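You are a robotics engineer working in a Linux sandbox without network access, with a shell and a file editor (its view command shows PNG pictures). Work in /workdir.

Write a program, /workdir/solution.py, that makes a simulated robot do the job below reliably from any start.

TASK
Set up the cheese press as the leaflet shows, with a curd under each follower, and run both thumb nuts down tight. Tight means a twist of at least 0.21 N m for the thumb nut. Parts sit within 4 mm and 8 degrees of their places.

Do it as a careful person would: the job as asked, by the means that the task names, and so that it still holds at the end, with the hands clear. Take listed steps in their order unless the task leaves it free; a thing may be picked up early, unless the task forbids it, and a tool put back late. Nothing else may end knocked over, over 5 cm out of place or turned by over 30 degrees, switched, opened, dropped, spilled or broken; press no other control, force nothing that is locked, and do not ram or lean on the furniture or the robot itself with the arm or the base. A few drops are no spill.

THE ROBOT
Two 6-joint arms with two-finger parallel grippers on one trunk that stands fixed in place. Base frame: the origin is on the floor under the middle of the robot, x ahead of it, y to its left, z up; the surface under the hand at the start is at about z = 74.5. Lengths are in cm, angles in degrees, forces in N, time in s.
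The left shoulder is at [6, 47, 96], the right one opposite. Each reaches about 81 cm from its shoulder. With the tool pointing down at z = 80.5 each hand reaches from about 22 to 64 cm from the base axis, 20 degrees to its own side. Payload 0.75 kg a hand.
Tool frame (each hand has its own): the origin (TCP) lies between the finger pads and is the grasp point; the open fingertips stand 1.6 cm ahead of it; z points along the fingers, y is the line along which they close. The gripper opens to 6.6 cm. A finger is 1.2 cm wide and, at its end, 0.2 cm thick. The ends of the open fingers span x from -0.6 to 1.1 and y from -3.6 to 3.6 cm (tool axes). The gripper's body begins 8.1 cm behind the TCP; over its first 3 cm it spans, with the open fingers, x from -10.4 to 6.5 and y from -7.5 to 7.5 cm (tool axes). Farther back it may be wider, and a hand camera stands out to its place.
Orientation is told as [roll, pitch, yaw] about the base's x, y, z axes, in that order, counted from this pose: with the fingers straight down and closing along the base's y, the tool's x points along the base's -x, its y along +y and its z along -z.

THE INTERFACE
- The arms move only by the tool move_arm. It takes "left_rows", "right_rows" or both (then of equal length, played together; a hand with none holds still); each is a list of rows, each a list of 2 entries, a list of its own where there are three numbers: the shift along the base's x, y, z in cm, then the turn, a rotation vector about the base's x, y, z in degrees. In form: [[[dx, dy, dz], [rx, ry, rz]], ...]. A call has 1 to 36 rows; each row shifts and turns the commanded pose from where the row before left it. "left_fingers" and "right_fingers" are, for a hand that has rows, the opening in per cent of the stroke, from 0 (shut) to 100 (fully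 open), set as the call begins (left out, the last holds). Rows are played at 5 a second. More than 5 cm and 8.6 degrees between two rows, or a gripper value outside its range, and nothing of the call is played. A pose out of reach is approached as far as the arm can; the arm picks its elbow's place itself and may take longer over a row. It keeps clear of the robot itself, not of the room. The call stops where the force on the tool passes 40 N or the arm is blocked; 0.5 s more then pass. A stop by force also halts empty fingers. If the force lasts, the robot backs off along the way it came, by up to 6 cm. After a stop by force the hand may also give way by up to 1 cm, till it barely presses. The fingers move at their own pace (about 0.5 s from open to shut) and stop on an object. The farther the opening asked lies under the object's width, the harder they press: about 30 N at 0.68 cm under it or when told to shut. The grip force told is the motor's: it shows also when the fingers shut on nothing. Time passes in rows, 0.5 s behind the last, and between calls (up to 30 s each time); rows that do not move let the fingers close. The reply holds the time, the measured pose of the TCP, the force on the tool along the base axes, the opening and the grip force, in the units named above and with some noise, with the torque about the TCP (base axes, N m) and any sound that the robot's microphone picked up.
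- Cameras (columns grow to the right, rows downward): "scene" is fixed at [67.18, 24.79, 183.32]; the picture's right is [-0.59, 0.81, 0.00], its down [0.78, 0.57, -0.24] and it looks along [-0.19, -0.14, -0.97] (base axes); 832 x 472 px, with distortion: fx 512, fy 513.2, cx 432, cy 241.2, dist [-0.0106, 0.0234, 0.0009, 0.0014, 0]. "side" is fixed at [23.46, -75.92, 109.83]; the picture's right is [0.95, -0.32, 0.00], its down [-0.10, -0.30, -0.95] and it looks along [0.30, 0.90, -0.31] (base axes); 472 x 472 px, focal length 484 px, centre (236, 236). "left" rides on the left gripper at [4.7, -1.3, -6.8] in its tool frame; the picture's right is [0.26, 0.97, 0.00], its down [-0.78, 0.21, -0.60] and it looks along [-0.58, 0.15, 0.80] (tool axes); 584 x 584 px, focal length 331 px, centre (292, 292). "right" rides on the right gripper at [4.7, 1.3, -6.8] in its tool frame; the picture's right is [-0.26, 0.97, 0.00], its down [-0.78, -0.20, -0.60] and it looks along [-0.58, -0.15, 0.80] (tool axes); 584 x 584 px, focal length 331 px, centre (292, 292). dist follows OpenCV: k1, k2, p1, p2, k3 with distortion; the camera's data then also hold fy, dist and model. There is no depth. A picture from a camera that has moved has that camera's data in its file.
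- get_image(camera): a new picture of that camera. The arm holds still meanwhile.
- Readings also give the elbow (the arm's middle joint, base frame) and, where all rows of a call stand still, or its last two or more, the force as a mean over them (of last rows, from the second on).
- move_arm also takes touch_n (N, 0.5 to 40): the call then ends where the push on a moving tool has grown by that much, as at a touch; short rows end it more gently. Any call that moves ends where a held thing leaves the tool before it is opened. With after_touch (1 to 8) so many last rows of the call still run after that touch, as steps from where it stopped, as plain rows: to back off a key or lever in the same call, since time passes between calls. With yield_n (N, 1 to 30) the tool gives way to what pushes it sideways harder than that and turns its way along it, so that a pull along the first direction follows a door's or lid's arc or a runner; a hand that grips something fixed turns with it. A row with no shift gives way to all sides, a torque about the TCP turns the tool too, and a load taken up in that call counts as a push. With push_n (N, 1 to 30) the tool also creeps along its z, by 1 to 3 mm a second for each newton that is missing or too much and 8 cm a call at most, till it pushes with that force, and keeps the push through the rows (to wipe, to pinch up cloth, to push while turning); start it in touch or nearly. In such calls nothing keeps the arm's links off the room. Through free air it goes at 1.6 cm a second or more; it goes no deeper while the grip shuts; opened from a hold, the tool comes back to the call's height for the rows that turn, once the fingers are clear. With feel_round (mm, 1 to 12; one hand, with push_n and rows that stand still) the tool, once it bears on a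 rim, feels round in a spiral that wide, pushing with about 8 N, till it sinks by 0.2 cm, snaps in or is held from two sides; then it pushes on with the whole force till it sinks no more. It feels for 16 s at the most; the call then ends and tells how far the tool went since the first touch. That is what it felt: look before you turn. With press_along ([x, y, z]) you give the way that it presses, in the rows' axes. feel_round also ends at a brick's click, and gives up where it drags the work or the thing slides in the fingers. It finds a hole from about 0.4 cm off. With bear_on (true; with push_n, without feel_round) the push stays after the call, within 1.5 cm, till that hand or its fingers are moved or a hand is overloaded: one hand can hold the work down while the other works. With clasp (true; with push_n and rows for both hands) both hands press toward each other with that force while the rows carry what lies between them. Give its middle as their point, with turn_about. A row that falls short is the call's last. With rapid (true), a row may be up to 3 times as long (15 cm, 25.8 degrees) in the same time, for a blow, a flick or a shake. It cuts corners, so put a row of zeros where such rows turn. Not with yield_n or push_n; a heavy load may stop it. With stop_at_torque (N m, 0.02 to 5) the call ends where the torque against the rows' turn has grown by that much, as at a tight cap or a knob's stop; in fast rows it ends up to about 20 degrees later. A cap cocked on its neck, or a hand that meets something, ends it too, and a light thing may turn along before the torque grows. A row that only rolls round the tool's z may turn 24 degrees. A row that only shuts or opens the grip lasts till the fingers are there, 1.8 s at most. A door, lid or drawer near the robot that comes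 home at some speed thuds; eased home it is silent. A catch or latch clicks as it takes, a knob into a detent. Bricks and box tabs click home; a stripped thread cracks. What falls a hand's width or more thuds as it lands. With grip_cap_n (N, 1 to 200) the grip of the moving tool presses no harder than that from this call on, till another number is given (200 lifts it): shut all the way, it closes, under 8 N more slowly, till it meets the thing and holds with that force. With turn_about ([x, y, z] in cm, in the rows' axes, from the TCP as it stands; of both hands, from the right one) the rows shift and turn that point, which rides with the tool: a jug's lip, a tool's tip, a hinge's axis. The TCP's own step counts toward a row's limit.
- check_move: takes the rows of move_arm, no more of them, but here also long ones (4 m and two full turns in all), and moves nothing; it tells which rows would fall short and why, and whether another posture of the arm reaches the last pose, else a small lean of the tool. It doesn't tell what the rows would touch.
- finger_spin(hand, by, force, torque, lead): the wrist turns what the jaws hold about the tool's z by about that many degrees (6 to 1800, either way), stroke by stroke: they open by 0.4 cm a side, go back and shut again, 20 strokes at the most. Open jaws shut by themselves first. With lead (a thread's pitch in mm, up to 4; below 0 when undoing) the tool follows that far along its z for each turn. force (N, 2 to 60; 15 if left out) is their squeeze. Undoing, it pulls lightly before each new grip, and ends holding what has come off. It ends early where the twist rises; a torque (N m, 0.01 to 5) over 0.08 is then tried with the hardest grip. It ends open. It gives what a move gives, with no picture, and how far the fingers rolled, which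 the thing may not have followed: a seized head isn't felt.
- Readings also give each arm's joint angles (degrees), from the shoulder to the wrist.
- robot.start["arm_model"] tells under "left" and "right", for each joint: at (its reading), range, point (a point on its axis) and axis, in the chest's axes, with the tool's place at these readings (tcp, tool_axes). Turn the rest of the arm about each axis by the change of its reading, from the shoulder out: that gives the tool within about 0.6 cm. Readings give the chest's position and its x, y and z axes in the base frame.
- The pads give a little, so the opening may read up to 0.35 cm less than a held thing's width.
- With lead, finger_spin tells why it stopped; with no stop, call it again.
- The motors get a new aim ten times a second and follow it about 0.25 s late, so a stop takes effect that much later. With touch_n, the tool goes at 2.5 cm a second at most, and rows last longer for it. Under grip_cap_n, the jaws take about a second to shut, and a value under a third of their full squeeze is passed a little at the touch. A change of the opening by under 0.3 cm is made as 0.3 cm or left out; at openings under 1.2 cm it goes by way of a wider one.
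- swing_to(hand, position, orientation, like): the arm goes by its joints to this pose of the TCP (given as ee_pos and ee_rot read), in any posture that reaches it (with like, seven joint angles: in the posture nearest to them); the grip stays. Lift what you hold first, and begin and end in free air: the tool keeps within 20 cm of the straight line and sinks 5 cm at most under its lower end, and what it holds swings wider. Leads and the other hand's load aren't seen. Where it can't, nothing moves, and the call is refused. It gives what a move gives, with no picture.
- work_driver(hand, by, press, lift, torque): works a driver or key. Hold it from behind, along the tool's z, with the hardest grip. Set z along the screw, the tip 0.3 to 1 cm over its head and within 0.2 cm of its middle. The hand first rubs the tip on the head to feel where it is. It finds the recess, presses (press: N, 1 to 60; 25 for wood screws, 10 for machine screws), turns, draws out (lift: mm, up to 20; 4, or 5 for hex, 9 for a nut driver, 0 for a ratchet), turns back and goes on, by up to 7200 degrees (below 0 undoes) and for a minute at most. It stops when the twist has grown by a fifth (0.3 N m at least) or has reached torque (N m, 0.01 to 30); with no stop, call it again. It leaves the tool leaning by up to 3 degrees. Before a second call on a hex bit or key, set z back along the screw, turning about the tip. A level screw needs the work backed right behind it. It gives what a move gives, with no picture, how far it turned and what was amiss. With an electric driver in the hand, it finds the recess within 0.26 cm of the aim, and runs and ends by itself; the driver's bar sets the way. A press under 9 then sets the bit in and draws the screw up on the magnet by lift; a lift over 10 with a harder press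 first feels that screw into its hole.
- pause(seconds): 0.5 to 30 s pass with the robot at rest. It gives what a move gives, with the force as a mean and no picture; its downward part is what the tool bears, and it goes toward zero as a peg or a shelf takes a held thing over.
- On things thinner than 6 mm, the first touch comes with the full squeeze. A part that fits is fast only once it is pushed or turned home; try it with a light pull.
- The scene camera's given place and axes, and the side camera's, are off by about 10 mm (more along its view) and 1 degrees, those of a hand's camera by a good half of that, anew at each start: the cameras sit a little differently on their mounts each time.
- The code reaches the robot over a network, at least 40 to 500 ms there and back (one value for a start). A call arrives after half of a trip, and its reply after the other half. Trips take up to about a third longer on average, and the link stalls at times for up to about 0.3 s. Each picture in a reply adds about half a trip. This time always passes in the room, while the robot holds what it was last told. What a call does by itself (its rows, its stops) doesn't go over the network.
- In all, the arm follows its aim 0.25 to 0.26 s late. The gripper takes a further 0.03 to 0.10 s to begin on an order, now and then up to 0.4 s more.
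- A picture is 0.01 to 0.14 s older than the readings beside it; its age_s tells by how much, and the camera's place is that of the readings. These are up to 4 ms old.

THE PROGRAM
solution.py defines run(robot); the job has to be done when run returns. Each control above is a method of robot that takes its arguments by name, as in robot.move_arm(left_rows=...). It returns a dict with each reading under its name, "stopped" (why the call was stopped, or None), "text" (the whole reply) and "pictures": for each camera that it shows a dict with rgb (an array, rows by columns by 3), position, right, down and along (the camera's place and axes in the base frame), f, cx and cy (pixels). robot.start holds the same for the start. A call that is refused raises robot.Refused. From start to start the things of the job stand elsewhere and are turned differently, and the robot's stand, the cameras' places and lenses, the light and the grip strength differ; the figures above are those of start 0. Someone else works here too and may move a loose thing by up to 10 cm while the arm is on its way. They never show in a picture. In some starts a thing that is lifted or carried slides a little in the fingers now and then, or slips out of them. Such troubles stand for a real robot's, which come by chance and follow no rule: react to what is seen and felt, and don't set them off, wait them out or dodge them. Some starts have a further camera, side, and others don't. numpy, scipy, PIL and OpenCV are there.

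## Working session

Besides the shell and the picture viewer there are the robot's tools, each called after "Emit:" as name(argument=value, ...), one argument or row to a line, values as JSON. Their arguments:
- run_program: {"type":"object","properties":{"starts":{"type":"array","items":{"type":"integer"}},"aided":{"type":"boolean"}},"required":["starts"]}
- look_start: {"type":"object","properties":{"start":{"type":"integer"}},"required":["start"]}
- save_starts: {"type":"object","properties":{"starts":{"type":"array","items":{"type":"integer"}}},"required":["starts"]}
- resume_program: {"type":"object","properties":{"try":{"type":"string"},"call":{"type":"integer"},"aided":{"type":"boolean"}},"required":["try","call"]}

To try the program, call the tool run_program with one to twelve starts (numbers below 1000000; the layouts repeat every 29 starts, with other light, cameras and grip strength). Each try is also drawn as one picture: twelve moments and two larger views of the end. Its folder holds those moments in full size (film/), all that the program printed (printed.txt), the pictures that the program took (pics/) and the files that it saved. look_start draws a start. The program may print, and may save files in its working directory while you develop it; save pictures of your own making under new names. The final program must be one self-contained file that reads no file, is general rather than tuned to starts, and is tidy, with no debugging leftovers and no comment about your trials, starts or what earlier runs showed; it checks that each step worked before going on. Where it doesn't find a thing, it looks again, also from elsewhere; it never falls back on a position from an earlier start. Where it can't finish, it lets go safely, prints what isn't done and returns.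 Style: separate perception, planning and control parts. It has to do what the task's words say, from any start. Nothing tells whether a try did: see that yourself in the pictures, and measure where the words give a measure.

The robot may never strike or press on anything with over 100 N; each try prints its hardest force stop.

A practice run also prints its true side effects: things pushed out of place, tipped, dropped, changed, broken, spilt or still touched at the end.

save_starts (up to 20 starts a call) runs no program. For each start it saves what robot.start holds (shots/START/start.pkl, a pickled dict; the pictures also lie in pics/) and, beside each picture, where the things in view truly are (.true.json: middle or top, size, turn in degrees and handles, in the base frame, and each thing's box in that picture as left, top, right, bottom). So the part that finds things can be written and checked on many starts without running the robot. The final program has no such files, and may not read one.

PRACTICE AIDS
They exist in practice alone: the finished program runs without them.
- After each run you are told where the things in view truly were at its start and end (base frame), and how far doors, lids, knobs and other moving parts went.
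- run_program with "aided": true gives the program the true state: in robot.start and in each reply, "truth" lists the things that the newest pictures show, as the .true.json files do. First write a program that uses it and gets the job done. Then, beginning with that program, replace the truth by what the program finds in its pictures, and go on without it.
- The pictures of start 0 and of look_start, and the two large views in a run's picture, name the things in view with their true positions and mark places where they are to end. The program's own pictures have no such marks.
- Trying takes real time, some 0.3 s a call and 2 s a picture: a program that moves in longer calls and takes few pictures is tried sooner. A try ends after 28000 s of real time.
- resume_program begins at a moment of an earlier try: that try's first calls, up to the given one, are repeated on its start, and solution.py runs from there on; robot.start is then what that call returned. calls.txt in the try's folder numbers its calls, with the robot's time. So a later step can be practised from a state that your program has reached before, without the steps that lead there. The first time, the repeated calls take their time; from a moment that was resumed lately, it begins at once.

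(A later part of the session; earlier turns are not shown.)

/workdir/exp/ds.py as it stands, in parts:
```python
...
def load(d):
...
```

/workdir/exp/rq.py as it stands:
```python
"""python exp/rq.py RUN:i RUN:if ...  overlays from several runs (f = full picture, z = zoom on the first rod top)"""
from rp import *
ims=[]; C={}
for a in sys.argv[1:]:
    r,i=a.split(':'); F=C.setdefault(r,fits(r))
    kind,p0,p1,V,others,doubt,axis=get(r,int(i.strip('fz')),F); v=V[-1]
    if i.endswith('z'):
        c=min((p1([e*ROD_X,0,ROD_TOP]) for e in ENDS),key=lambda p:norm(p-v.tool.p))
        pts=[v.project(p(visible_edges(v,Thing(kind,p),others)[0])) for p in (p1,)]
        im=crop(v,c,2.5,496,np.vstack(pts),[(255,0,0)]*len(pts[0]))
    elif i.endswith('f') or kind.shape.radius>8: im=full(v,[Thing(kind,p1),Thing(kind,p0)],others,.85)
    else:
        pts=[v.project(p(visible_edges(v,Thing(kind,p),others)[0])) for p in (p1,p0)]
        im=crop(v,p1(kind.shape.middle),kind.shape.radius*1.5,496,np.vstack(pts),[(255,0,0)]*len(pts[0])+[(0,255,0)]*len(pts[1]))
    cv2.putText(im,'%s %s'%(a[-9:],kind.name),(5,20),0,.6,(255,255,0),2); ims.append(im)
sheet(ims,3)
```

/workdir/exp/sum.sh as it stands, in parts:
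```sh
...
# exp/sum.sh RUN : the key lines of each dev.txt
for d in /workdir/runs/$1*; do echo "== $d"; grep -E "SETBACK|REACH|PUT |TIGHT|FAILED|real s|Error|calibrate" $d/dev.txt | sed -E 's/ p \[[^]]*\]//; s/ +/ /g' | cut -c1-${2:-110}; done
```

Emit:
run_program(
  starts=[2,5,6,7,8,9,10,11,12,13,14,15],
  aided=true,
)

```text
start 2: the program ran to its end; ended at 733 s after 351 calls; force stops 1, the hardest at 40 N; side effects: none; picture: runs/028_start2/film.png
truly, at the start (base frame, cm): cheese press base middle [52.4, 2.4, 83.3], turned -172.0 degrees; whey pan middle [60.0, 40.4, 76.3], turned -95.0 degrees; cheese mold middle [49.4, 49.5, 78.1], turned -158.0 degrees; cheese curd middle [62.5, -12.5, 77.5], turned 129.0 degrees; follower middle [43.5, -12.0, 77.7], turned 63.0 degrees; cheese mold middle [50.0, 32.5, 78.5], turned -90.0 degrees; cheese curd middle [55.5, -24.5, 77.5], turned -90.0 degrees; follower middle [47.0, -24.0, 77.7], turned 154.0 degrees; press bar middle [66.0, -32.8, 76.8], turned 99.0 degrees; press spring middle [54.9, 24.8, 77.0], turned 129.0 degrees; press spring middle [35.0, 23.0, 76.0], turned 135.0 degrees; thumb nut middle [51.0, -38.3, 75.8], turned -179.0 degrees; thumb nut middle [44.5, -38.6, 75.5], turned 23.0 degrees; second cheese press parts board middle [53.5, -24.0, 75.4], turned -90.0 degrees; first cheese press parts board middle [53.5, 34.0, 75.6], turned -90.0 degrees
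truly, at the end (base frame, cm): cheese press base middle [28.7, 0.3, 83.3], turned -89.0 degrees; whey pan middle [28.6, 0.3, 77.8], turned -89.0 degrees; cheese mold middle [28.5, 3.9, 80.4], turned 155.0 degrees; cheese curd middle [28.5, 3.9, 79.8], turned 146.0 degrees; follower middle [28.6, 4.0, 84.0], turned 97.0 degrees; cheese mold middle [28.6, -3.5, 80.4], turned 167.0 degrees; cheese curd middle [28.6, -3.4, 79.8], turned -87.0 degrees; follower middle [28.7, -3.5, 84.0], turned 162.0 degrees; press bar middle [33.0, -29.1, 75.3], turned -92.0 degrees; press spring middle [54.9, 24.8, 77.0], turned 129.0 degrees; press spring middle [35.0, 23.0, 76.0], turned 135.0 degrees; thumb nut middle [51.0, -38.4, 75.8], turned -179.0 degrees; thumb nut middle [44.5, -38.6, 75.5], turned 23.0 degrees; second cheese press parts board middle [53.5, -24.0, 75.4], turned -90.0 degrees; first cheese press parts board middle [53.5, 34.0, 75.6], turned -90.0 degrees
Setback: a move was stopped in row 5 (left hand): the force on the tool passed its limit at 40 N (the readings are from after the stop); the commanded pose is now the measured one
Setback: the base is not where it was
Setback: there is no room to set the bar down
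Setback: there is no room to set the bar down
Setback: there is no room to set the bar down
Setback: there is no room to set the bar down
Setback: there is no room to set the bar down
Setback: the bar is not where it was
Not done: a bar is not in its place; a spring is not in its place; a spring is not in its place; a thumb nut is not in its place; a thumb nut is not in its place; the thumb nuts are not both known to be tight

start 5: the program ran to its end; ended at 1672 s after 576 calls; force stops 0; side effects: none; picture: runs/028_start5/film.png
truly, at the start (base frame, cm): cheese press base middle [49.2, 6.4, 83.3], turned 87.0 degrees; whey pan middle [65.3, 37.9, 76.3], turned 172.0 degrees; cheese mold middle [55.0, 49.7, 78.2], turned 80.0 degrees; cheese curd middle [48.8, -13.8, 77.5], turned -49.0 degrees; follower middle [37.7, -17.2, 77.5], turned -25.0 degrees; cheese mold middle [50.8, 34.0, 78.5], turned -28.0 degrees; cheese curd middle [53.9, -26.0, 77.5], turned 165.0 degrees; follower middle [45.0, -24.6, 77.7], turned -88.0 degrees; press bar middle [64.6, -25.5, 77.1], turned 88.0 degrees; press spring middle [65.3, 23.6, 77.0], turned 138.0 degrees; press spring middle [44.9, 22.1, 77.0], turned -9.0 degrees; thumb nut middle [55.6, -36.4, 76.3], turned -31.0 degrees; thumb nut middle [38.0, -30.2, 75.7], turned -94.0 degrees; second cheese press parts board middle [53.0, -23.9, 75.4], turned -88.0 degrees
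truly, at the end (base frame, cm): 
Setback: a move was stopped in row 11 (left hand): the held thing left the tool; the commanded pose is now the measured one
Setback: a whey pan is not to be seen
Setback: a whey pan is not to be seen
Setback: a whey pan is not to be seen
Setback: a whey pan is not to be seen
Not done: a whey pan is not in its place; a mold is not in its place; a mold is not in its place; a curd is not in its place; a curd is not in its place; a follower is not in its place; a follower is not in its place; a bar is not in its place; a spring is not in its place; a spring is not in its place; a thumb nut is not in its place; a thumb nut is not in its place; the thumb nuts are not both known to be tight

start 6: the program ran to its end; ended at 1400 s after 650 calls; force stops 0; side effects: none; picture: runs/028_start6/film.png
truly, at the start (base frame, cm): cheese press base middle [51.0, -4.7, 83.3], turned -15.0 degrees; whey pan middle [61.3, 24.5, 76.3], turned -88.0 degrees; cheese mold middle [47.4, 32.0, 78.5], turned 67.0 degrees; cheese curd middle [50.1, -47.1, 77.5], turned -159.0 degrees; follower middle [44.7, -32.5, 77.7], turned 90.0 degrees; cheese mold middle [50.4, 22.6, 78.5], turned -88.0 degrees; cheese curd middle [53.9, -34.2, 77.5], turned -110.0 degrees; follower middle [37.1, -28.1, 77.3], turned -4.0 degrees; press bar middle [63.1, -31.4, 77.1], turned 93.0 degrees; press spring middle [63.1, 35.4, 77.0], turned 57.0 degrees; press spring middle [43.3, 17.7, 77.0], turned -89.0 degrees; thumb nut middle [57.4, -41.8, 76.3], turned 21.0 degrees; thumb nut middle [37.5, -38.7, 75.3], turned -119.0 degrees; second cheese press parts board middle [53.5, -34.0, 75.4], turned -90.0 degrees; first cheese press parts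 board middle [53.8, 24.3, 75.6], turned -88.0 degrees
truly, at the end (base frame, cm): cheese press base middle [29.2, -0.3, 83.3], turned -89.0 degrees; whey pan middle [29.2, -0.3, 77.8], turned -89.0 degrees; cheese mold middle [29.2, -4.0, 80.4], turned 23.0 degrees; cheese curd middle [29.1, -4.1, 79.8], turned -126.0 degrees; follower middle [29.2, -3.9, 84.0], turned 102.0 degrees; cheese mold middle [29.0, 3.3, 80.4], turned 80.0 degrees; cheese curd middle [29.0, 3.4, 79.8], turned -165.0 degrees; follower middle [29.0, 3.4, 84.0], turned -33.0 degrees; press bar middle [29.2, -0.3, 87.1], turned 91.0 degrees; press spring middle [29.1, 9.3, 89.4], turned 21.0 degrees; press spring middle [29.4, -10.0, 89.4], turned -66.0 degrees; thumb nut middle [29.1, 9.4, 91.7], turned -73.0 degrees; thumb nut middle [29.4, -10.0, 91.7], turned -45.0 degrees; second cheese press parts board middle [53.5, -34.0, 75.4], turned -90.0 degrees; first cheese press parts board middle [53.8, 24.3, 75.6], turned -88.0 degrees
Setback: the thumb nut is not between the fingers
The press is set up; the nuts bore 0.34 and 0.35 N m.

start 7: the program ran to its end; ended at 1383 s after 690 calls; force stops 0; side effects: none; picture: runs/028_start7/film.png
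truly, at the start (base frame, cm): cheese press base middle [53.1, -5.0, 83.3], turned 38.0 degrees; whey pan middle [66.5, 18.8, 76.3], turned -83.0 degrees; cheese mold middle [57.9, 39.4, 78.1], turned -2.0 degrees; cheese curd middle [60.2, -24.1, 77.5], turned 12.0 degrees; follower middle [39.6, -23.4, 76.7], turned 99.0 degrees; cheese mold middle [54.2, 26.2, 78.5], turned -103.0 degrees; cheese curd middle [61.8, -33.9, 77.5], turned -145.0 degrees; follower middle [46.6, -33.8, 77.7], turned 133.0 degrees; press bar middle [68.8, -34.0, 77.1], turned -90.0 degrees; press spring middle [64.4, 34.8, 77.0], turned 109.0 degrees; press spring middle [50.3, 14.5, 77.0], turned 173.0 degrees; thumb nut middle [54.9, -48.4, 75.8], turned 109.0 degrees; thumb nut middle [51.5, -43.0, 76.3], turned -90.0 degrees; second cheese press parts board middle [58.5, -34.0, 75.4], turned -90.0 degrees
truly, at the end (base frame, cm): cheese press base middle [29.0, 0.5, 83.3], turned 87.0 degrees; whey pan middle [29.0, 0.5, 77.8], turned -94.0 degrees; cheese mold middle [29.2, 4.1, 80.4], turned -51.0 degrees; cheese curd middle [29.2, 4.0, 79.8], turned -12.0 degrees; follower middle [28.7, -3.4, 84.0], turned 92.0 degrees; cheese mold middle [28.7, -3.3, 80.4], turned -97.0 degrees; cheese curd middle [28.6, -3.4, 79.8], turned -110.0 degrees; follower middle [29.1, 4.0, 84.0], turned -51.0 degrees; press bar middle [29.0, 0.6, 87.1], turned -94.0 degrees; press spring middle [29.6, 10.1, 89.4], turned -13.0 degrees; press spring middle [28.4, -9.1, 89.4], turned 32.0 degrees; thumb nut middle [29.6, 10.2, 91.7], turned -76.0 degrees; thumb nut middle [28.5, -9.2, 91.7], turned -41.0 degrees; second cheese press parts board middle [58.5, -34.0, 75.4], turned -90.0 degrees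; first cheese press parts board middle [56.9, 24.2, 75.6], turned -89.0 degrees
Setback: the fingers do not get round the bar
Setback: the thumb nut has been moved
The press is set up; the nuts bore 0.32 and 0.34 N m.

start 8: the program ran to its end; ended at 1988 s after 846 calls; force stops 1, the hardest at 52 N; side effects: none; picture: runs/028_start8/film.png
truly, at the start (base frame, cm): cheese press base middle [51.5, 10.8, 83.3], turned 176.0 degrees; whey pan middle [65.4, 40.1, 76.3], turned -11.0 degrees; cheese mold middle [49.5, 42.3, 78.5], turned -91.0 degrees; cheese curd middle [54.4, -14.3, 77.5], turned -175.0 degrees; follower middle [37.2, -15.5, 77.3], turned -137.0 degrees; cheese mold middle [62.7, 25.0, 78.5], turned -104.0 degrees; cheese curd middle [54.9, -23.3, 77.5], turned 125.0 degrees; follower middle [45.3, -23.9, 77.7], turned -92.0 degrees; press bar middle [63.6, -24.1, 77.1], turned -92.0 degrees; press spring middle [47.5, 21.0, 77.0], turned -172.0 degrees; press spring middle [41.3, 27.4, 77.0], turned 78.0 degrees; thumb nut middle [52.2, -38.0, 75.8], turned 142.0 degrees; thumb nut middle [37.8, -32.5, 75.7], turned 118.0 degrees; second cheese press parts board middle [53.3, -23.7, 75.4], turned -92.0 degrees; first cheese press parts board middle [52.9, 33.7, 75.6], turned -91.0 degrees; cheese press leaflet middle [79.9, 3.7, 87.8], turned -91.0 degrees
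truly, at the end (base frame, cm): cheese press base middle [30.9, -12.3, 83.6], turned -130.0 degrees; whey pan middle [31.2, -12.6, 78.2], turned -130.0 degrees; cheese mold middle [33.4, -9.6, 80.8], turned 33.0 degrees; cheese curd middle [28.5, -15.4, 80.2], turned 38.0 degrees; follower middle [33.1, -9.3, 84.4], turned 56.0 degrees; cheese mold middle [28.6, -15.3, 80.8], turned 68.0 degrees; cheese curd middle [33.4, -9.8, 80.2], turned 4.0 degrees; follower middle [28.3, -15.0, 84.4], turned 48.0 degrees; press bar middle [30.6, -12.2, 87.5], turned -130.0 degrees; press spring middle [24.3, -19.4, 89.8], turned 21.0 degrees; press spring middle [36.8, -4.6, 89.8], turned 73.0 degrees; thumb nut middle [36.7, -4.5, 92.1], turned -69.0 degrees; thumb nut middle [24.2, -19.3, 92.5], turned 179.0 degrees; first cheese press parts board middle [52.9, 33.7, 75.6], turned -91.0 degrees; second cheese press parts board middle [53.3, -23.7, 75.4], turned -92.0 degrees
Setback: the thumb nut is not between the fingers
Setback: a spring is not to be seen
Setback: the base is not where it was
Setback: a move was stopped in row 7 (right hand): the force on the tool passed its limit at 52 N (the readings are from after the stop); the commanded pose is now the measured one
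Setback: a whey pan is not to be seen
Not done: a whey pan is not in its place; a mold is not in its place; a mold is not in its place; a curd is not in its place; a curd is not in its place; a follower is not in its place; a follower is not in its place; a bar is not in its place; a spring is not in its place; a spring is not in its place; a thumb nut is not in its place; a thumb nut is not in its place; the thumb nuts are not both known to be tight

start 9: the program ran to its end; ended at 1343 s after 617 calls; force stops 0; side effects: none; picture: runs/028_start9/film.png
truly, at the start (base frame, cm): cheese press base middle [53.7, 9.0, 83.3], turned 2.0 degrees; whey pan middle [70.3, 41.4, 76.3], turned 10.0 degrees; cheese mold middle [53.7, 41.3, 78.5], turned 56.0 degrees; cheese curd middle [64.1, -12.4, 77.5], turned 156.0 degrees; follower middle [47.3, -25.6, 77.7], turned 139.0 degrees; cheese mold middle [55.3, 32.1, 78.5], turned -89.0 degrees; cheese curd middle [59.6, -25.4, 77.5], turned -91.0 degrees; follower middle [41.5, -13.1, 77.3], turned 102.0 degrees; press bar middle [69.2, -34.2, 76.8], turned 85.0 degrees; press spring middle [62.9, 32.5, 77.0], turned -62.0 degrees; press spring middle [48.4, 20.2, 77.0], turned 100.0 degrees; thumb nut middle [59.4, -33.9, 76.3], turned -91.0 degrees; thumb nut middle [44.7, -37.9, 76.3], turned -48.0 degrees; second cheese press parts board middle [57.6, -24.9, 75.4], turned -91.0 degrees; first cheese press parts board middle [58.8, 33.7, 75.6], turned -89.0 degrees
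truly, at the end (base frame, cm): cheese press base middle [29.5, 0.0, 83.3], turned 89.0 degrees; whey pan middle [29.4, 0.0, 77.8], turned -92.0 degrees; cheese mold middle [29.5, 3.6, 80.4], turned -124.0 degrees; cheese curd middle [29.5, 3.5, 79.8], turned 135.0 degrees; follower middle [29.3, -3.9, 84.0], turned 5.0 degrees; cheese mold middle [29.3, -3.8, 80.4], turned -63.0 degrees; cheese curd middle [29.4, -3.9, 79.8], turned 144.0 degrees; follower middle [29.5, 3.5, 84.0], turned -124.0 degrees; press bar middle [29.6, 0.0, 87.1], turned 89.0 degrees; press spring middle [29.8, 9.7, 89.4], turned -146.0 degrees; press spring middle [29.3, -9.7, 89.4], turned 171.0 degrees; thumb nut middle [43.8, 10.1, 75.3], turned -102.0 degrees; thumb nut middle [29.3, -9.7, 92.4], turned -176.0 degrees; first cheese press parts board middle [58.8, 33.7, 75.6], turned -89.0 degrees; second cheese press parts board middle [57.6, -24.9, 75.4], turned -91.0 degrees
Setback: the left arm has not got where it was sent
Setback: the right arm has not got where it was sent
Setback: the whey pan is not in the fingers
Setback: the fingers have missed the mold
Setback: the thumb nut is not in the fingers
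Not done: a thumb nut is not in its place; the thumb nuts are not both known to be tight

start 10: the program ran to its end; ended at 1361 s after 656 calls; force stops 0; side effects: none; picture: runs/028_start10/film.png
truly, at the start (base frame, cm): cheese press base middle [52.8, 13.9, 83.3], turned -154.0 degrees; whey pan middle [65.9, 46.0, 76.3], turned 40.0 degrees; cheese mold middle [48.0, 58.9, 78.2], turned -113.0 degrees; cheese curd middle [56.2, -6.1, 77.5], turned -90.0 degrees; follower middle [34.6, -11.7, 76.7], turned 135.0 degrees; cheese mold middle [49.9, 42.3, 78.5], turned -91.0 degrees; cheese curd middle [54.7, -16.4, 77.5], turned -128.0 degrees; follower middle [46.2, -15.0, 77.7], turned -90.0 degrees; press bar middle [68.9, -20.6, 76.6], turned -129.0 degrees; press spring middle [47.9, 34.8, 77.0], turned -93.0 degrees; press spring middle [41.3, 31.3, 77.0], turned -53.0 degrees; thumb nut middle [56.2, -27.5, 76.3], turned 165.0 degrees; thumb nut middle [40.6, -21.3, 76.3], turned -171.0 degrees; second cheese press parts board middle [54.2, -14.6, 75.4], turned -90.0 degrees
truly, at the end (base frame, cm): cheese press base middle [29.4, 5.5, 83.3], turned -80.0 degrees; whey pan middle [29.4, 5.6, 77.8], turned -80.0 degrees; cheese mold middle [28.7, 9.1, 80.4], turned -142.0 degrees; cheese curd middle [28.8, 9.1, 79.8], turned -68.0 degrees; follower middle [28.7, 9.2, 84.0], turned 132.0 degrees; cheese mold middle [30.0, 1.9, 80.4], turned -134.0 degrees; cheese curd middle [29.9, 1.8, 79.8], turned 133.0 degrees; follower middle [30.0, 1.8, 84.0], turned -88.0 degrees; press bar middle [29.4, 5.6, 87.1], turned -80.0 degrees; press spring middle [27.7, 15.0, 89.4], turned -133.0 degrees; press spring middle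 [31.2, -4.0, 89.4], turned -178.0 degrees; thumb nut middle [31.2, -4.0, 91.7], turned -116.0 degrees; thumb nut middle [27.7, 15.0, 91.7], turned 27.0 degrees; first cheese press parts board middle [53.5, 43.8, 75.6], turned -91.0 degrees
Setback: the thumb nut is not between the fingers
The press is set up; the nuts bore 0.35 and 0.33 N m.

start 11: the program ran to its end; ended at 1422 s after 656 calls; force stops 0; side effects: none; picture: runs/028_start11/film.png
truly, at the start (base frame, cm): cheese press base middle [44.5, 4.4, 83.3], turned 125.0 degrees; whey pan middle [60.2, 31.1, 76.3], turned -179.0 degrees; cheese mold middle [59.2, 47.2, 78.5], turned -116.0 degrees; cheese curd middle [50.1, -14.6, 77.5], turned -52.0 degrees; follower middle [38.3, -14.3, 77.5], turned -134.0 degrees; cheese mold middle [49.1, 46.4, 78.5], turned -142.0 degrees; cheese curd middle [53.0, -23.4, 77.5], turned -163.0 degrees; follower middle [36.5, -25.5, 76.7], turned 3.0 degrees; press bar middle [61.8, -21.3, 77.1], turned -92.0 degrees; press spring middle [47.6, 28.8, 77.0], turned 21.0 degrees; press spring middle [37.3, 20.7, 76.0], turned -177.0 degrees; thumb nut middle [55.6, -35.6, 76.3], turned -44.0 degrees; thumb nut middle [46.9, -36.3, 76.3], turned 98.0 degrees; second cheese press parts board middle [53.5, -24.0, 75.4], turned -90.0 degrees; first cheese press parts board middle [53.5, 34.0, 75.6], turned -90.0 degrees
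truly, at the end (base frame, cm): cheese press base middle [28.8, 0.7, 83.3], turned 78.0 degrees; whey pan middle [28.8, 0.8, 77.8], turned 78.0 degrees; cheese mold middle [28.0, -2.9, 80.4], turned 65.0 degrees; cheese curd middle [29.4, 4.2, 79.8], turned 78.0 degrees; follower middle [29.5, 4.4, 84.0], turned 89.0 degrees; cheese mold middle [29.5, 4.4, 80.4], turned -28.0 degrees; cheese curd middle [28.2, -3.0, 79.8], turned 19.0 degrees; follower middle [28.0, -2.8, 84.0], turned 3.0 degrees; press bar middle [28.9, 0.7, 87.1], turned -102.0 degrees; press spring middle [26.8, -8.8, 89.4], turned -97.0 degrees; press spring middle [31.0, 10.1, 89.4], turned 101.0 degrees; thumb nut middle [26.7, -8.7, 91.7], turned 3.0 degrees; thumb nut middle [30.9, 10.2, 91.7], turned -129.0 degrees; first cheese press parts board middle [53.5, 34.0, 75.6], turned -90.0 degrees; second cheese press parts board middle [53.5, -24.0, 75.4], turned -90.0 degrees
Setback: the curd is not where it was
Setback: the thumb nut is not between the fingers
The press is set up; the nuts bore 0.35 and 0.35 N m.

start 12: the program ran to its end; ended at 2104 s after 925 calls; force stops 0; side effects: none; picture: runs/028_start12/film.png
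truly, at the start (base frame, cm): cheese press base middle [48.0, 5.3, 83.3], turned 61.0 degrees; whey pan middle [61.0, 34.0, 76.3], turned -90.0 degrees; cheese mold middle [49.1, 41.3, 78.5], turned -69.0 degrees; cheese curd middle [55.7, -16.5, 77.5], turned -94.0 degrees; follower middle [44.0, -16.9, 77.7], turned -3.0 degrees; cheese mold middle [47.7, 32.6, 78.5], turned 94.0 degrees; cheese curd middle [55.0, -25.5, 77.5], turned -94.0 degrees; follower middle [36.4, -20.7, 76.7], turned 78.0 degrees; press bar middle [50.0, -31.2, 76.7], turned 176.0 degrees; press spring middle [68.7, 35.3, 76.0], turned 58.0 degrees; press spring middle [36.0, 23.0, 76.0], turned 168.0 degrees; thumb nut middle [54.2, -38.1, 76.3], turned -122.0 degrees; thumb nut middle [43.9, -38.5, 75.8], turned 140.0 degrees; first cheese press parts board middle [53.5, 34.0, 75.6], turned -90.0 degrees; second cheese press parts board middle [53.1, -24.8, 75.4], turned -94.0 degrees
truly, at the end (base frame, cm): cheese press base middle [29.8, -3.1, 83.3], turned 93.0 degrees; whey pan middle [29.7, -3.2, 77.8], turned -87.0 degrees; cheese mold middle [29.9, -6.9, 80.4], turned -55.0 degrees; cheese curd middle [29.6, 0.3, 79.8], turned -128.0 degrees; follower middle [29.5, 0.5, 84.0], turned 152.0 degrees; cheese mold middle [29.5, 0.5, 80.4], turned -127.0 degrees; cheese curd middle [30.0, -7.0, 79.8], turned -65.0 degrees; follower middle [29.9, -6.8, 84.0], turned 58.0 degrees; press bar middle [29.7, -3.1, 87.1], turned -87.0 degrees; press spring middle [29.3, 6.5, 89.4], turned -81.0 degrees; press spring middle [30.2, -12.8, 89.4], turned -157.0 degrees; thumb nut middle [30.3, -12.8, 92.0], turned -127.0 degrees; thumb nut middle [29.2, 6.6, 92.5], turned 99.0 degrees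; first cheese press parts board middle [53.5, 34.0, 75.6], turned -90.0 degrees; second cheese press parts board middle [53.2, -24.8, 75.4], turned -94.0 degrees
Setback: the thumb nut is not between the fingers
Setback: a whey pan is not to be seen
Setback: a whey pan is not to be seen
Setback: a whey pan is not to be seen
Setback: a whey pan is not to be seen
Not done: a whey pan is not in its place; a mold is not in its place; a mold is not in its place; a curd is not in its place; a curd is not in its place; a follower is not in its place; a follower is not in its place; a bar is not in its place; a spring is not in its place; a spring is not in its place; a thumb nut is not in its place; a thumb nut is not in its place; the thumb nuts are not both known to be tight

start 13: the program ran to its end; ended at 1755 s after 797 calls; force stops 0; side effects: none; picture: runs/028_start13/film.png
truly, at the start (base frame, cm): cheese press base middle [44.8, 6.9, 83.3], turned 33.0 degrees; whey pan middle [67.9, 39.5, 76.2], turned -80.0 degrees; cheese mold middle [64.3, 24.0, 78.5], turned 7.0 degrees; cheese curd middle [64.1, -9.6, 77.3], turned -142.0 degrees; follower middle [47.5, -14.7, 77.7], turned -7.0 degrees; cheese mold middle [55.2, 41.4, 78.5], turned 123.0 degrees; cheese curd middle [54.2, -25.6, 77.5], turned 116.0 degrees; follower middle [37.3, -25.1, 77.3], turned -24.0 degrees; press bar middle [68.8, -27.8, 76.6], turned 57.0 degrees; press spring middle [56.8, 28.6, 77.0], turned 128.0 degrees; press spring middle [41.4, 26.2, 77.0], turned 105.0 degrees; thumb nut middle [52.3, -32.4, 76.3], turned -111.0 degrees; thumb nut middle [45.5, -36.2, 76.3], turned -10.0 degrees; second cheese press parts board middle [53.5, -24.0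, 75.4], turned -90.0 degrees; first cheese press parts board middle [53.4, 34.6, 75.6], turned -90.0 degrees
truly, at the end (base frame, cm): cheese press base middle [29.1, -0.8, 83.3], turned 87.0 degrees; whey pan middle [29.0, -0.9, 77.8], turned -93.0 degrees; cheese mold middle [29.2, 2.8, 80.4], turned 113.0 degrees; cheese curd middle [29.3, 2.6, 79.8], turned 171.0 degrees; follower middle [28.7, -4.6, 84.0], turned -24.0 degrees; cheese mold middle [28.8, -4.5, 80.4], turned 107.0 degrees; cheese curd middle [28.9, -4.4, 79.8], turned 117.0 degrees; follower middle [29.2, 2.8, 84.0], turned 35.0 degrees; press bar middle [29.1, -0.8, 87.1], turned -93.0 degrees; press spring middle [28.7, -10.5, 89.4], turned 138.0 degrees; press spring middle [29.6, 8.8, 89.4], turned 65.0 degrees; thumb nut middle [29.6, 8.9, 91.7], turned 105.0 degrees; thumb nut middle [28.6, -10.5, 91.7], turned 12.0 degrees; first cheese press parts board middle [53.4, 34.6, 75.6], turned -90.0 degrees; second cheese press parts board middle [53.7, -24.1, 75.4], turned -90.0 degrees
Setback: the whey pan does not go into its place
Setback: the thumb nut is not where it was
Setback: the thumb nut is not between the fingers
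The press is set up; the nuts bore 0.37 and 0.35 N m.

start 14: the program ran to its end; ended at 1926 s after 924 calls; force stops 0; side effects: none; picture: runs/028_start14/film.png
truly, at the start (base frame, cm): cheese press base middle [44.1, 14.9, 83.3], turned -18.0 degrees; whey pan middle [61.3, 40.2, 76.3], turned 72.0 degrees; cheese mold middle [60.6, 57.3, 78.5], turned 159.0 degrees; cheese curd middle [55.9, -4.8, 77.5], turned -89.0 degrees; follower middle [47.8, -6.1, 77.7], turned 14.0 degrees; cheese mold middle [47.5, 46.3, 78.5], turned 94.0 degrees; cheese curd middle [56.0, -13.8, 77.5], turned -89.0 degrees; follower middle [37.8, -9.0, 77.3], turned 13.0 degrees; press bar middle [64.3, -13.2, 77.1], turned -89.0 degrees; press spring middle [52.3, 53.7, 77.0], turned -64.0 degrees; press spring middle [44.9, 27.9, 75.4], turned -2.0 degrees; thumb nut middle [52.4, -26.1, 76.3], turned -39.0 degrees; thumb nut middle [44.3, -27.8, 75.8], turned -168.0 degrees; second cheese press parts board middle [54.0, -13.4, 75.4], turned -89.0 degrees; first cheese press parts board middle [53.5, 44.0, 75.6], turned -90.0 degrees
truly, at the end (base frame, cm): cheese press base middle [32.4, 3.4, 83.3], turned 64.0 degrees; whey pan middle [32.3, 3.4, 77.8], turned 64.0 degrees; cheese mold middle [33.8, 6.7, 80.4], turned -145.0 degrees; cheese curd middle [30.4, 0.1, 79.8], turned 166.0 degrees; follower middle [33.8, 6.8, 84.0], turned -29.0 degrees; cheese mold middle [30.6, 0.0, 80.4], turned 61.0 degrees; cheese curd middle [33.7, 6.5, 79.8], turned -62.0 degrees; follower middle [30.5, 0.0, 84.0], turned 16.0 degrees; press bar middle [32.3, 3.4, 87.1], turned -116.0 degrees; press spring middle [36.7, 12.1, 89.4], turned 12.0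 degrees; press spring middle [28.1, -5.2, 89.4], turned -109.0 degrees; thumb nut middle [28.1, -5.3, 91.7], turned 35.0 degrees; thumb nut middle [36.7, 12.1, 91.7], turned -146.0 degrees; first cheese press parts board middle [53.5, 44.0, 75.6], turned -90.0 degrees
Setback: the right arm has not got where it was sent
Setback: the thumb nut has been moved
Setback: a spring is not to be seen
Setback: a spring is not to be seen
The press is set up; the nuts bore 0.33 and 0.32 N m.

start 15: the program ran to its end; ended at 1042 s after 512 calls; force stops 0; side effects: none; picture: runs/028_start15/film.png
truly, at the start (base frame, cm): cheese press base middle [44.2, -2.6, 83.3], turned -12.0 degrees; whey pan middle [59.6, 24.2, 76.3], turned -3.0 degrees; cheese mold middle [48.7, 38.7, 78.3], turned 21.0 degrees; cheese curd middle [55.5, -25.5, 77.5], turned -90.0 degrees; follower middle [41.3, -25.9, 77.7], turned 170.0 degrees; cheese mold middle [59.7, 37.1, 78.5], turned 80.0 degrees; cheese curd middle [54.0, -39.4, 77.5], turned 18.0 degrees; follower middle [45.9, -35.7, 77.7], turned -2.0 degrees; press bar middle [63.8, -34.0, 77.1], turned -90.0 degrees; press spring middle [51.5, 14.0, 77.0], turned -90.0 degrees; press spring middle [36.0, 9.9, 76.0], turned 115.0 degrees; thumb nut middle [58.8, -48.6, 75.7], turned -48.0 degrees; thumb nut middle [37.6, -45.6, 75.3], turned -25.0 degrees; second cheese press parts board middle [53.5, -34.0, 75.4], turned -90.0 degrees; first cheese press parts board middle [53.5, 24.0, 75.6], turned -90.0 degrees
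truly, at the end (base frame, cm): cheese press base middle [29.4, -4.8, 83.3], turned -92.0 degrees; whey pan middle [29.3, -4.9, 77.8], turned -92.0 degrees; cheese mold middle [29.2, -8.6, 80.4], turned -134.0 degrees; cheese curd middle [29.3, -8.6, 79.8], turned -133.0 degrees; follower middle [29.4, -1.3, 84.0], turned -151.0 degrees; cheese mold middle [29.4, -1.2, 80.4], turned -110.0 degrees; cheese curd middle [29.3, -1.2, 79.8], turned -169.0 degrees; follower middle [29.2, -8.5, 84.0], turned -10.0 degrees; press bar middle [29.3, -4.7, 87.1], turned 88.0 degrees; press spring middle [29.0, -14.5, 89.4], turned -39.0 degrees; press spring middle [20.9, -3.6, 75.4], turned -60.0 degrees; thumb nut middle [58.8, -48.6, 75.7], turned -48.0 degrees; thumb nut middle [37.6, -45.6, 75.3], turned -25.0 degrees; second cheese press parts board middle [53.5, -34.0, 75.4], turned -90.0 degrees; first cheese press parts board middle [53.5, 24.1, 75.6], turned -90.0 degrees
Setback: no arm can bring a spring to its place
Setback: the spring is not where it was
Setback: no arm can bring a spring to its place
Setback: no arm can bring a spring to its place
Setback: no arm can bring a spring to its place
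Not done: a spring is not in its place; a thumb nut is not in its place; a thumb nut is not in its place; the thumb nuts are not both known to be tight
```

```bash
cd /workdir; cat exp/ctx.sh; for s in 6 8 10 11 12 13; do echo "== $s"; grep -B9 "SETBACK the thumb nut is not between" runs/028_start$s/dev.txt | sed -E 's/ +/ /g' | cut -c1-150; done
```

```text
#!/bin/bash
# exp/ctx.sh RUN N : N lines before each setback
grep -v "stopped: None" /workdir/runs/$1/dev.txt | grep -B${2:-12} SETBACK | sed -E 's/ +/ /g' | cut -c1-170
== 6
 roll 270.0 open 0.0 -> j6 144.9 twist 0.09 w 2.92 F [-3.3, -5.1, -0.3]
 fit#136 thumb nut n1 sup 0.49 moved [-0.26 -0.04 0.04] turned [-0. 0.1 -0.3] tilt 1.1 at [30.81 -9.41 92.29]
 roll -270.0 open 4.4 -> j6 -124.2 twist 0.02 w 4.39 F [1.0, -0.3, -0.8]
 roll 270.0 open 0.0 -> j6 144.4 twist 0.06 w 2.92 F [-4.7, -4.6, -2.9]
 fit#137 thumb nut n1 sup 0.49 moved [-0.05 -0.12 -0. ] turned [-0. 0.1 -0.3] tilt 1.1 at [30.77 -9.56 92.19]
 play [445 950s] right rows 1 free False at [30.73 -9.58 92.61] off [-0.04 -0.04 0.04] F [-0.7, -2.3, -1.2]
 roll -270.0 open 4.4 -> j6 -124.4 twist -0.00 w 4.43 F [1.5, 2.1, 0.0]
 roll 270.0 open 0.0 -> j6 144.1 twist 0.03 w 2.92 F [-4.8, -4.2, -0.2]
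 fit#138 thumb nut n1 sup 0.15 moved [0. 0. 0.] turned [0. 0. 0.] tilt 1.1 at [30.79 -9.55 92.1 ] FAILED
[449 961s] SETBACK the thumb nut is not between the fingers
== 8
 roll -45.0 open 4.4 -> j6 -124.2 twist 0.00 w 4.38 F [-0.4, -0.7, -0.3]
 roll 270.0 open 0.0 -> j6 144.8 twist 0.05 w 2.97 F [-0.9, -1.1, 0.2]
 fit#149 thumb nut n1 sup 0.43 moved [-0.08 0.01 0.05] turned [-0.1 0.1 -0.1] tilt 0.8 at [28.26 -7.1 92.48]
 roll -270.0 open 4.4 -> j6 -124.0 twist 0.03 w 4.38 F [1.2, 2.0, 0.7]
 roll 270.0 open 0.0 -> j6 144.5 twist 0.05 w 3.00 F [0.1, 0.2, 0.2]
 fit#150 thumb nut n1 sup 0.42 moved [-0.04 -0.02 0.01] turned [-0.1 0. -0.8] tilt 0.7 at [28.23 -7.13 92.4 ]
 roll -270.0 open 4.4 -> j6 -124.3 twist 0.01 w 4.38 F [-0.1, -0.4, -1.3]
 roll 270.0 open 0.0 -> j6 144.4 twist 0.04 w 3.00 F [2.5, 3.3, -0.5]
 fit#151 thumb nut n1 sup 0.09 moved [0. 0. 0.] turned [0. 0. 0.] tilt 0.7 at [28.24 -7.12 92.31] FAILED
[530 1162s] SETBACK the thumb nut is not between the fingers
== 10
 fit#149 thumb nut n1 sup 0.54 moved [0.07 0.09 0.01] turned [ 0.1 -0.1 4.9] tilt 1.4 at [29.34 14.79 92.01]
 roll -270.0 open 4.4 -> j6 -153.9 twist 0.02 w 4.45 F [6.0, -6.0, 1.1]
 roll 270.0 open 0.0 -> j6 114.7 twist 0.07 w 3.03 F [-1.1, 2.4, 1.0]
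 fit#150 thumb nut n1 sup 0.63 moved [-0.19 -0.01 0.02] turned [ 0. -0.1 2.1] tilt 1.4 at [29.16 14.76 91.94]
 play [528 1117s] left rows 1 free False at [29.34 14.8 92.56] off [0.16 0.02 0.2 ] F [1.3, -0.7, 1.7]
 play [529 1119s] left rows 1 free False at [29.1 14.96 92.31] off [-0.07 0.18 -0.05] F [-3.3, 3.8, -1.8]
 roll -135.0 open 4.4 -> j6 -19.0 twist -0.01 w 4.45 F [2.7, -3.7, 1.7]
 roll 135.0 open 0.0 -> j6 114.5 twist 0.11 w 3.03 F [-0.4, 1.1, 1.3]
 fit#151 thumb nut n1 sup 0.13 moved [0. 0. 0.] turned [0. 0. 0.] tilt 1.4 at [29.15 14.8 91.89] FAILED
[533 1135s] SETBACK the thumb nut is not between the fingers
== 11
 roll 270.0 open 0.0 -> j6 143.5 twist 0.02 w 2.98 F [1.1, 4.4, -0.6]
 fit#147 thumb nut n1 sup 0.47 moved [-0.2 -0.13 -0.02] turned [ 0.1 -0.1 2.2] tilt 1.0 at [28.66 -8.23 92.24]
 roll -270.0 open 4.4 -> j6 -125.0 twist 0.02 w 4.37 F [2.6, 4.5, -1.5]
 roll 270.0 open 0.0 -> j6 143.7 twist 0.02 w 2.96 F [-0.6, 1.3, 0.0]
 fit#148 thumb nut n1 sup 0.47 moved [-0.52 -0.24 0.06] turned [-0. 0.1 3.5] tilt 0.9 at [28.12 -8.46 92.21]
 play [481 1030s] right rows 1 free False at [28.1 -8.35 92.59] off [-0.03 0.13 -0.03] F [5.1, 8.1, 1.7]
 roll -270.0 open 4.4 -> j6 -124.9 twist -0.02 w 4.35 F [3.9, 7.9, 0.7]
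 roll 270.0 open 0.0 -> j6 143.8 twist 0.09 w 2.92 F [3.3, 7.0, -0.8]
 fit#149 thumb nut n1 sup 0.05 moved [0. 0. 0.] turned [0. 0. 0.] tilt 0.9 at [28.11 -8.48 92.11] FAILED
[485 1039s] SETBACK the thumb nut is not between the fingers
== 12
 roll 270.0 open 0.0 -> j6 144.3 twist -0.01 w 2.98 F [-5.6, -5.4, -3.5]
 fit#134 thumb nut n1 sup 0.36 moved [-0.12 -0.18 -0.04] turned [ 0.1 -0.1 2.3] tilt 0.8 at [ 29.14 -10.05 92.28]
 play [423 821s] right rows 1 free False at [ 29.13 -10.07 92.68] off [-0. -0.02 0.04] F [3.0, 4.2, 1.5]
 roll -270.0 open 4.4 -> j6 -124.2 twist -0.02 w 4.38 F [2.1, 3.6, 1.4]
 roll 270.0 open 0.0 -> j6 144.1 twist -0.03 w 2.92 F [-1.1, -2.5, 0.6]
 fit#135 thumb nut n1 sup 0.39 moved [-0.11 -0.05 0.02] turned [0.1 0.1 3.8] tilt 0.7 at [ 29.01 -10.1 92.21]
 roll -270.0 open 4.4 -> j6 -123.8 twist 0.03 w 4.42 F [-2.0, -3.4, -2.7]
 roll 270.0 open 0.0 -> j6 144.2 twist 0.04 w 2.90 F [-2.0, -1.9, 0.1]
 fit#136 thumb nut n1 sup 0.13 moved [0. 0. 0.] turned [0. 0. 0.] tilt 0.7 at [ 29.01 -10.11 92.11] FAILED
[431 838s] SETBACK the thumb nut is not between the fingers
== 13
 fit#177 thumb nut n1 sup 0.42 moved [-0.05 -0.07 -0. ] turned [ 0. -0.1 4.2] tilt 1.3 at [30.44 -9.8 92.07]
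 play [617 1331s] right rows 1 free False at [30.52 -9.76 92.65] off [0.08 0.02 0.17] F [-3.5, -5.7, -1.8]
 play [618 1332s] right rows 1 free False at [30.52 -9.97 92.39] off [ 0.09 -0.17 -0.1 ] F [-1.5, -2.6, -1.0]
 roll -270.0 open 4.4 -> j6 -123.6 twist -0.01 w 4.38 F [3.1, 4.0, 1.6]
 roll 270.0 open 0.0 -> j6 144.8 twist 0.08 w 2.90 F [-2.0, -2.2, -0.2]
 fit#178 thumb nut n1 sup 0.45 moved [-0.1 -0.1 0.01] turned [0.1 0.1 5.2] tilt 1.1 at [30.33 -9.88 91.99]
 roll -270.0 open 4.4 -> j6 -123.5 twist 0.01 w 4.40 F [-2.5, -4.4, -2.6]
 roll 270.0 open 0.0 -> j6 145.3 twist 0.07 w 2.92 F [0.6, 1.1, -0.3]
 fit#179 thumb nut n1 sup 0.14 moved [0. 0. 0.] turned [0. 0. 0.] tilt 1.1 at [30.32 -9.9 91.9 ] FAILED
[626 1354s] SETBACK the thumb nut is not between the fingers
```

```bash
cd /workdir; export OMP_NUM_THREADS=1; python exp/rq.py 028_start6:137 028_start6:138 028_start8:151 028_start10:151 028_start11:149 028_start12:136
```

```text
(no output)
```

View /workdir/v/a.png

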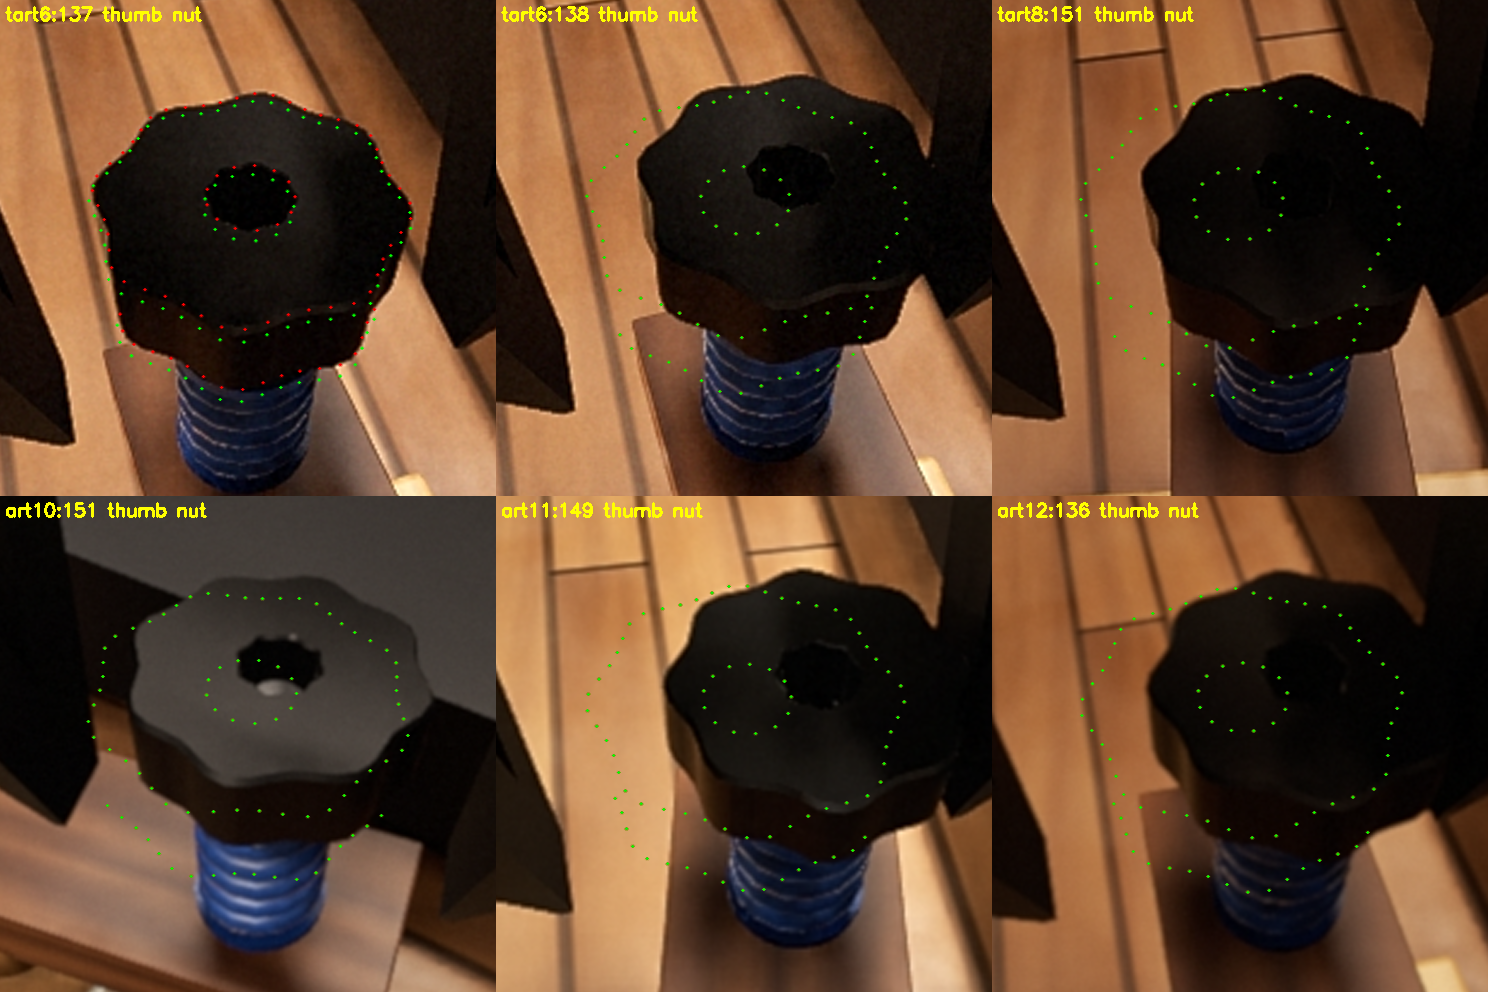

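```bash
cd /workdir; export OMP_NUM_THREADS=1; cat > exp/lg.py <<'E'
"""python exp/lg.py RUN a b hand : readings of calls a..b"""
import pickle,sys,numpy as np
np.set_printoptions(precision=2,suppress=True,linewidth=200)
st,log=pickle.load(open('/workdir/runs/%s/log.pkl'%sys.argv[1],'rb')); h=sys.argv[4]
for i in range(int(sys.argv[2]),min(int(sys.argv[3]),len(log))+1):
    n,k,o=log[i-1]
    tr=[(t['name'][-5:],t.get('middle')) for t in o.get('truth') or [] if len(sys.argv)>5 and sys.argv[5] in t['name']]
    if n=='get_image':
        if tr: print(i,'pic',tr)
        continue
    r=k.get(h+'_rows'); s=np.sum(r,0) if r else np.zeros((2,3))
    print(i,n[:5],len(r or []),'d',s[0],s[1].round(0),'fing',k.get(h+'_fingers') and round(k[h+'_fingers']),'p',o[h+'_ee_pos'],'rot',o[h+'_ee_rot'],'w',o[h+'_width'],'F',o[h+'_contact_force'],(o.get('stopped') or '')[:40])
E
python exp/lg.py 028_start6 436 449 right nut; python exp/lg.py 028_start8 518 530 right nut
```

```text
436 move_ 8 d [ 0.01 -0.03 -1.64] [-0.  0. -0.] fing None p [31.08, -10.19, 92.88] rot [3.3, 0.1, 134.7] w 4.39 F [-4.7, -6.9, -3.1] 
437 move_ 3 d [0. 0. 0.] [ 1.  1. 45.] fing 67 p [31.08, -10.16, 92.9] rot [2.4, -2.3, 178.9] w 4.39 F [1.1, 1.5, 0.6] 
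438 move_ 13 d [0. 0. 0.] [  -8.   -6. -270.] fing 0.0 p [30.94, -10.19, 92.79] rot [-2.8, -2.5, -89.6] w 2.92 F [-3.3, -5.1, -0.3] 
439 move_ 1 d [0 0 0] [0 0 0] fing 67 p [30.97, -10.21, 92.78] rot [-2.8, -2.5, -89.7] w 4.39 F [-1.4, -3.5, -1.2] 
440 pic [('b nut', None), ('b nut', None)]
441 move_ 13 d [0. 0. 0.] [  8.   6. 270.] fing 67 p [31.09, -10.17, 92.79] rot [2.4, -2.4, 179.4] w 4.39 F [1.0, -0.3, -0.8] 
442 move_ 13 d [0. 0. 0.] [  -8.   -6. -270.] fing 0.0 p [30.81, -10.12, 92.64] rot [-3.0, -2.5, -89.0] w 2.92 F [-4.7, -4.6, -2.9] 
443 move_ 1 d [0 0 0] [0 0 0] fing 67 p [30.82, -10.12, 92.64] rot [-3.0, -2.5, -89.6] w 4.43 F [-0.6, -2.0, -1.0] 
444 pic [('b nut', None), ('b nut', None)]
445 move_ 4 d [-0.27 -0.15 -0.03] [-1.  1.  1.] fing None p [30.74, -10.39, 92.68] rot [-3.3, -3.2, -89.5] w 4.43 F [-0.7, -2.3, -1.2] 
446 move_ 13 d [0. 0. 0.] [ 10.   9. 270.] fing 67 p [30.78, -10.39, 92.7] rot [3.2, -3.2, 179.6] w 4.43 F [1.5, 2.1, 0.0] 
447 move_ 13 d [0. 0. 0.] [ -10.   -9. -270.] fing 0.0 p [30.62, -10.37, 92.59] rot [-3.5, -3.1, -88.6] w 2.92 F [-4.8, -4.2, -0.2] 
448 move_ 1 d [0 0 0] [0 0 0] fing 67 p [30.69, -10.46, 92.57] rot [-3.4, -3.2, -89.1] w 4.39 F [-2.0, -2.2, -1.1] 
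449 pic [('b nut', None), ('b nut', None)]
518 move_ 8 d [-0.04  0.06 -1.63] [0. 0. 0.] fing None p [28.74, -7.73, 92.47] rot [0.2, 4.4, 143.0] w 4.38 F [-1.9, -2.9, -1.3] 
519 move_ 3 d [0. 0. 0.] [-3.  1. 45.] fing 67 p [28.72, -7.73, 92.48] rot [3.2, 3.0, -172.6] w 4.38 F [-0.4, -0.7, -0.3] 
520 move_ 13 d [0. 0. 0.] [  19.   -7. -269.] fing 0.0 p [28.72, -7.79, 92.41] rot [2.9, -3.5, -81.7] w 2.97 F [-0.9, -1.1, 0.2] 
521 move_ 1 d [0 0 0] [0 0 0] fing 67 p [28.73, -7.79, 92.4] rot [3.0, -3.4, -81.9] w 4.38 F [0.8, 1.4, -0.1] 
522 pic [('b nut', None), ('b nut', None)]
523 move_ 13 d [0. 0. 0.] [-19.   7. 269.] fing 67 p [28.72, -7.74, 92.44] rot [3.2, 3.0, -172.8] w 4.38 F [1.2, 2.0, 0.7] 
524 move_ 13 d [0. 0. 0.] [  19.   -7. -269.] fing 0.0 p [28.68, -7.76, 92.39] rot [2.9, -3.4, -81.4] w 3.0 F [0.1, 0.2, 0.2] 
525 move_ 1 d [0 0 0] [0 0 0] fing 67 p [28.69, -7.76, 92.39] rot [2.9, -3.4, -82.1] w 4.38 F [0.4, 1.4, 0.3] 
526 pic [('b nut', None), ('b nut', None)]
527 move_ 13 d [0. 0. 0.] [-19.   7. 269.] fing 67 p [28.69, -7.74, 92.42] rot [3.2, 2.9, -172.5] w 4.38 F [-0.1, -0.4, -1.3] 
528 move_ 13 d [0. 0. 0.] [  19.   -7. -269.] fing 0.0 p [28.68, -7.74, 92.35] rot [2.8, -3.4, -81.3] w 3.0 F [2.5, 3.3, -0.5] 
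529 move_ 1 d [0 0 0] [0 0 0] fing 67 p [28.73, -7.77, 92.32] rot [2.9, -3.4, -82.0] w 4.41 F [1.9, 3.5, -2.3] 
530 pic [('b nut', None), ('b nut', None)]
```

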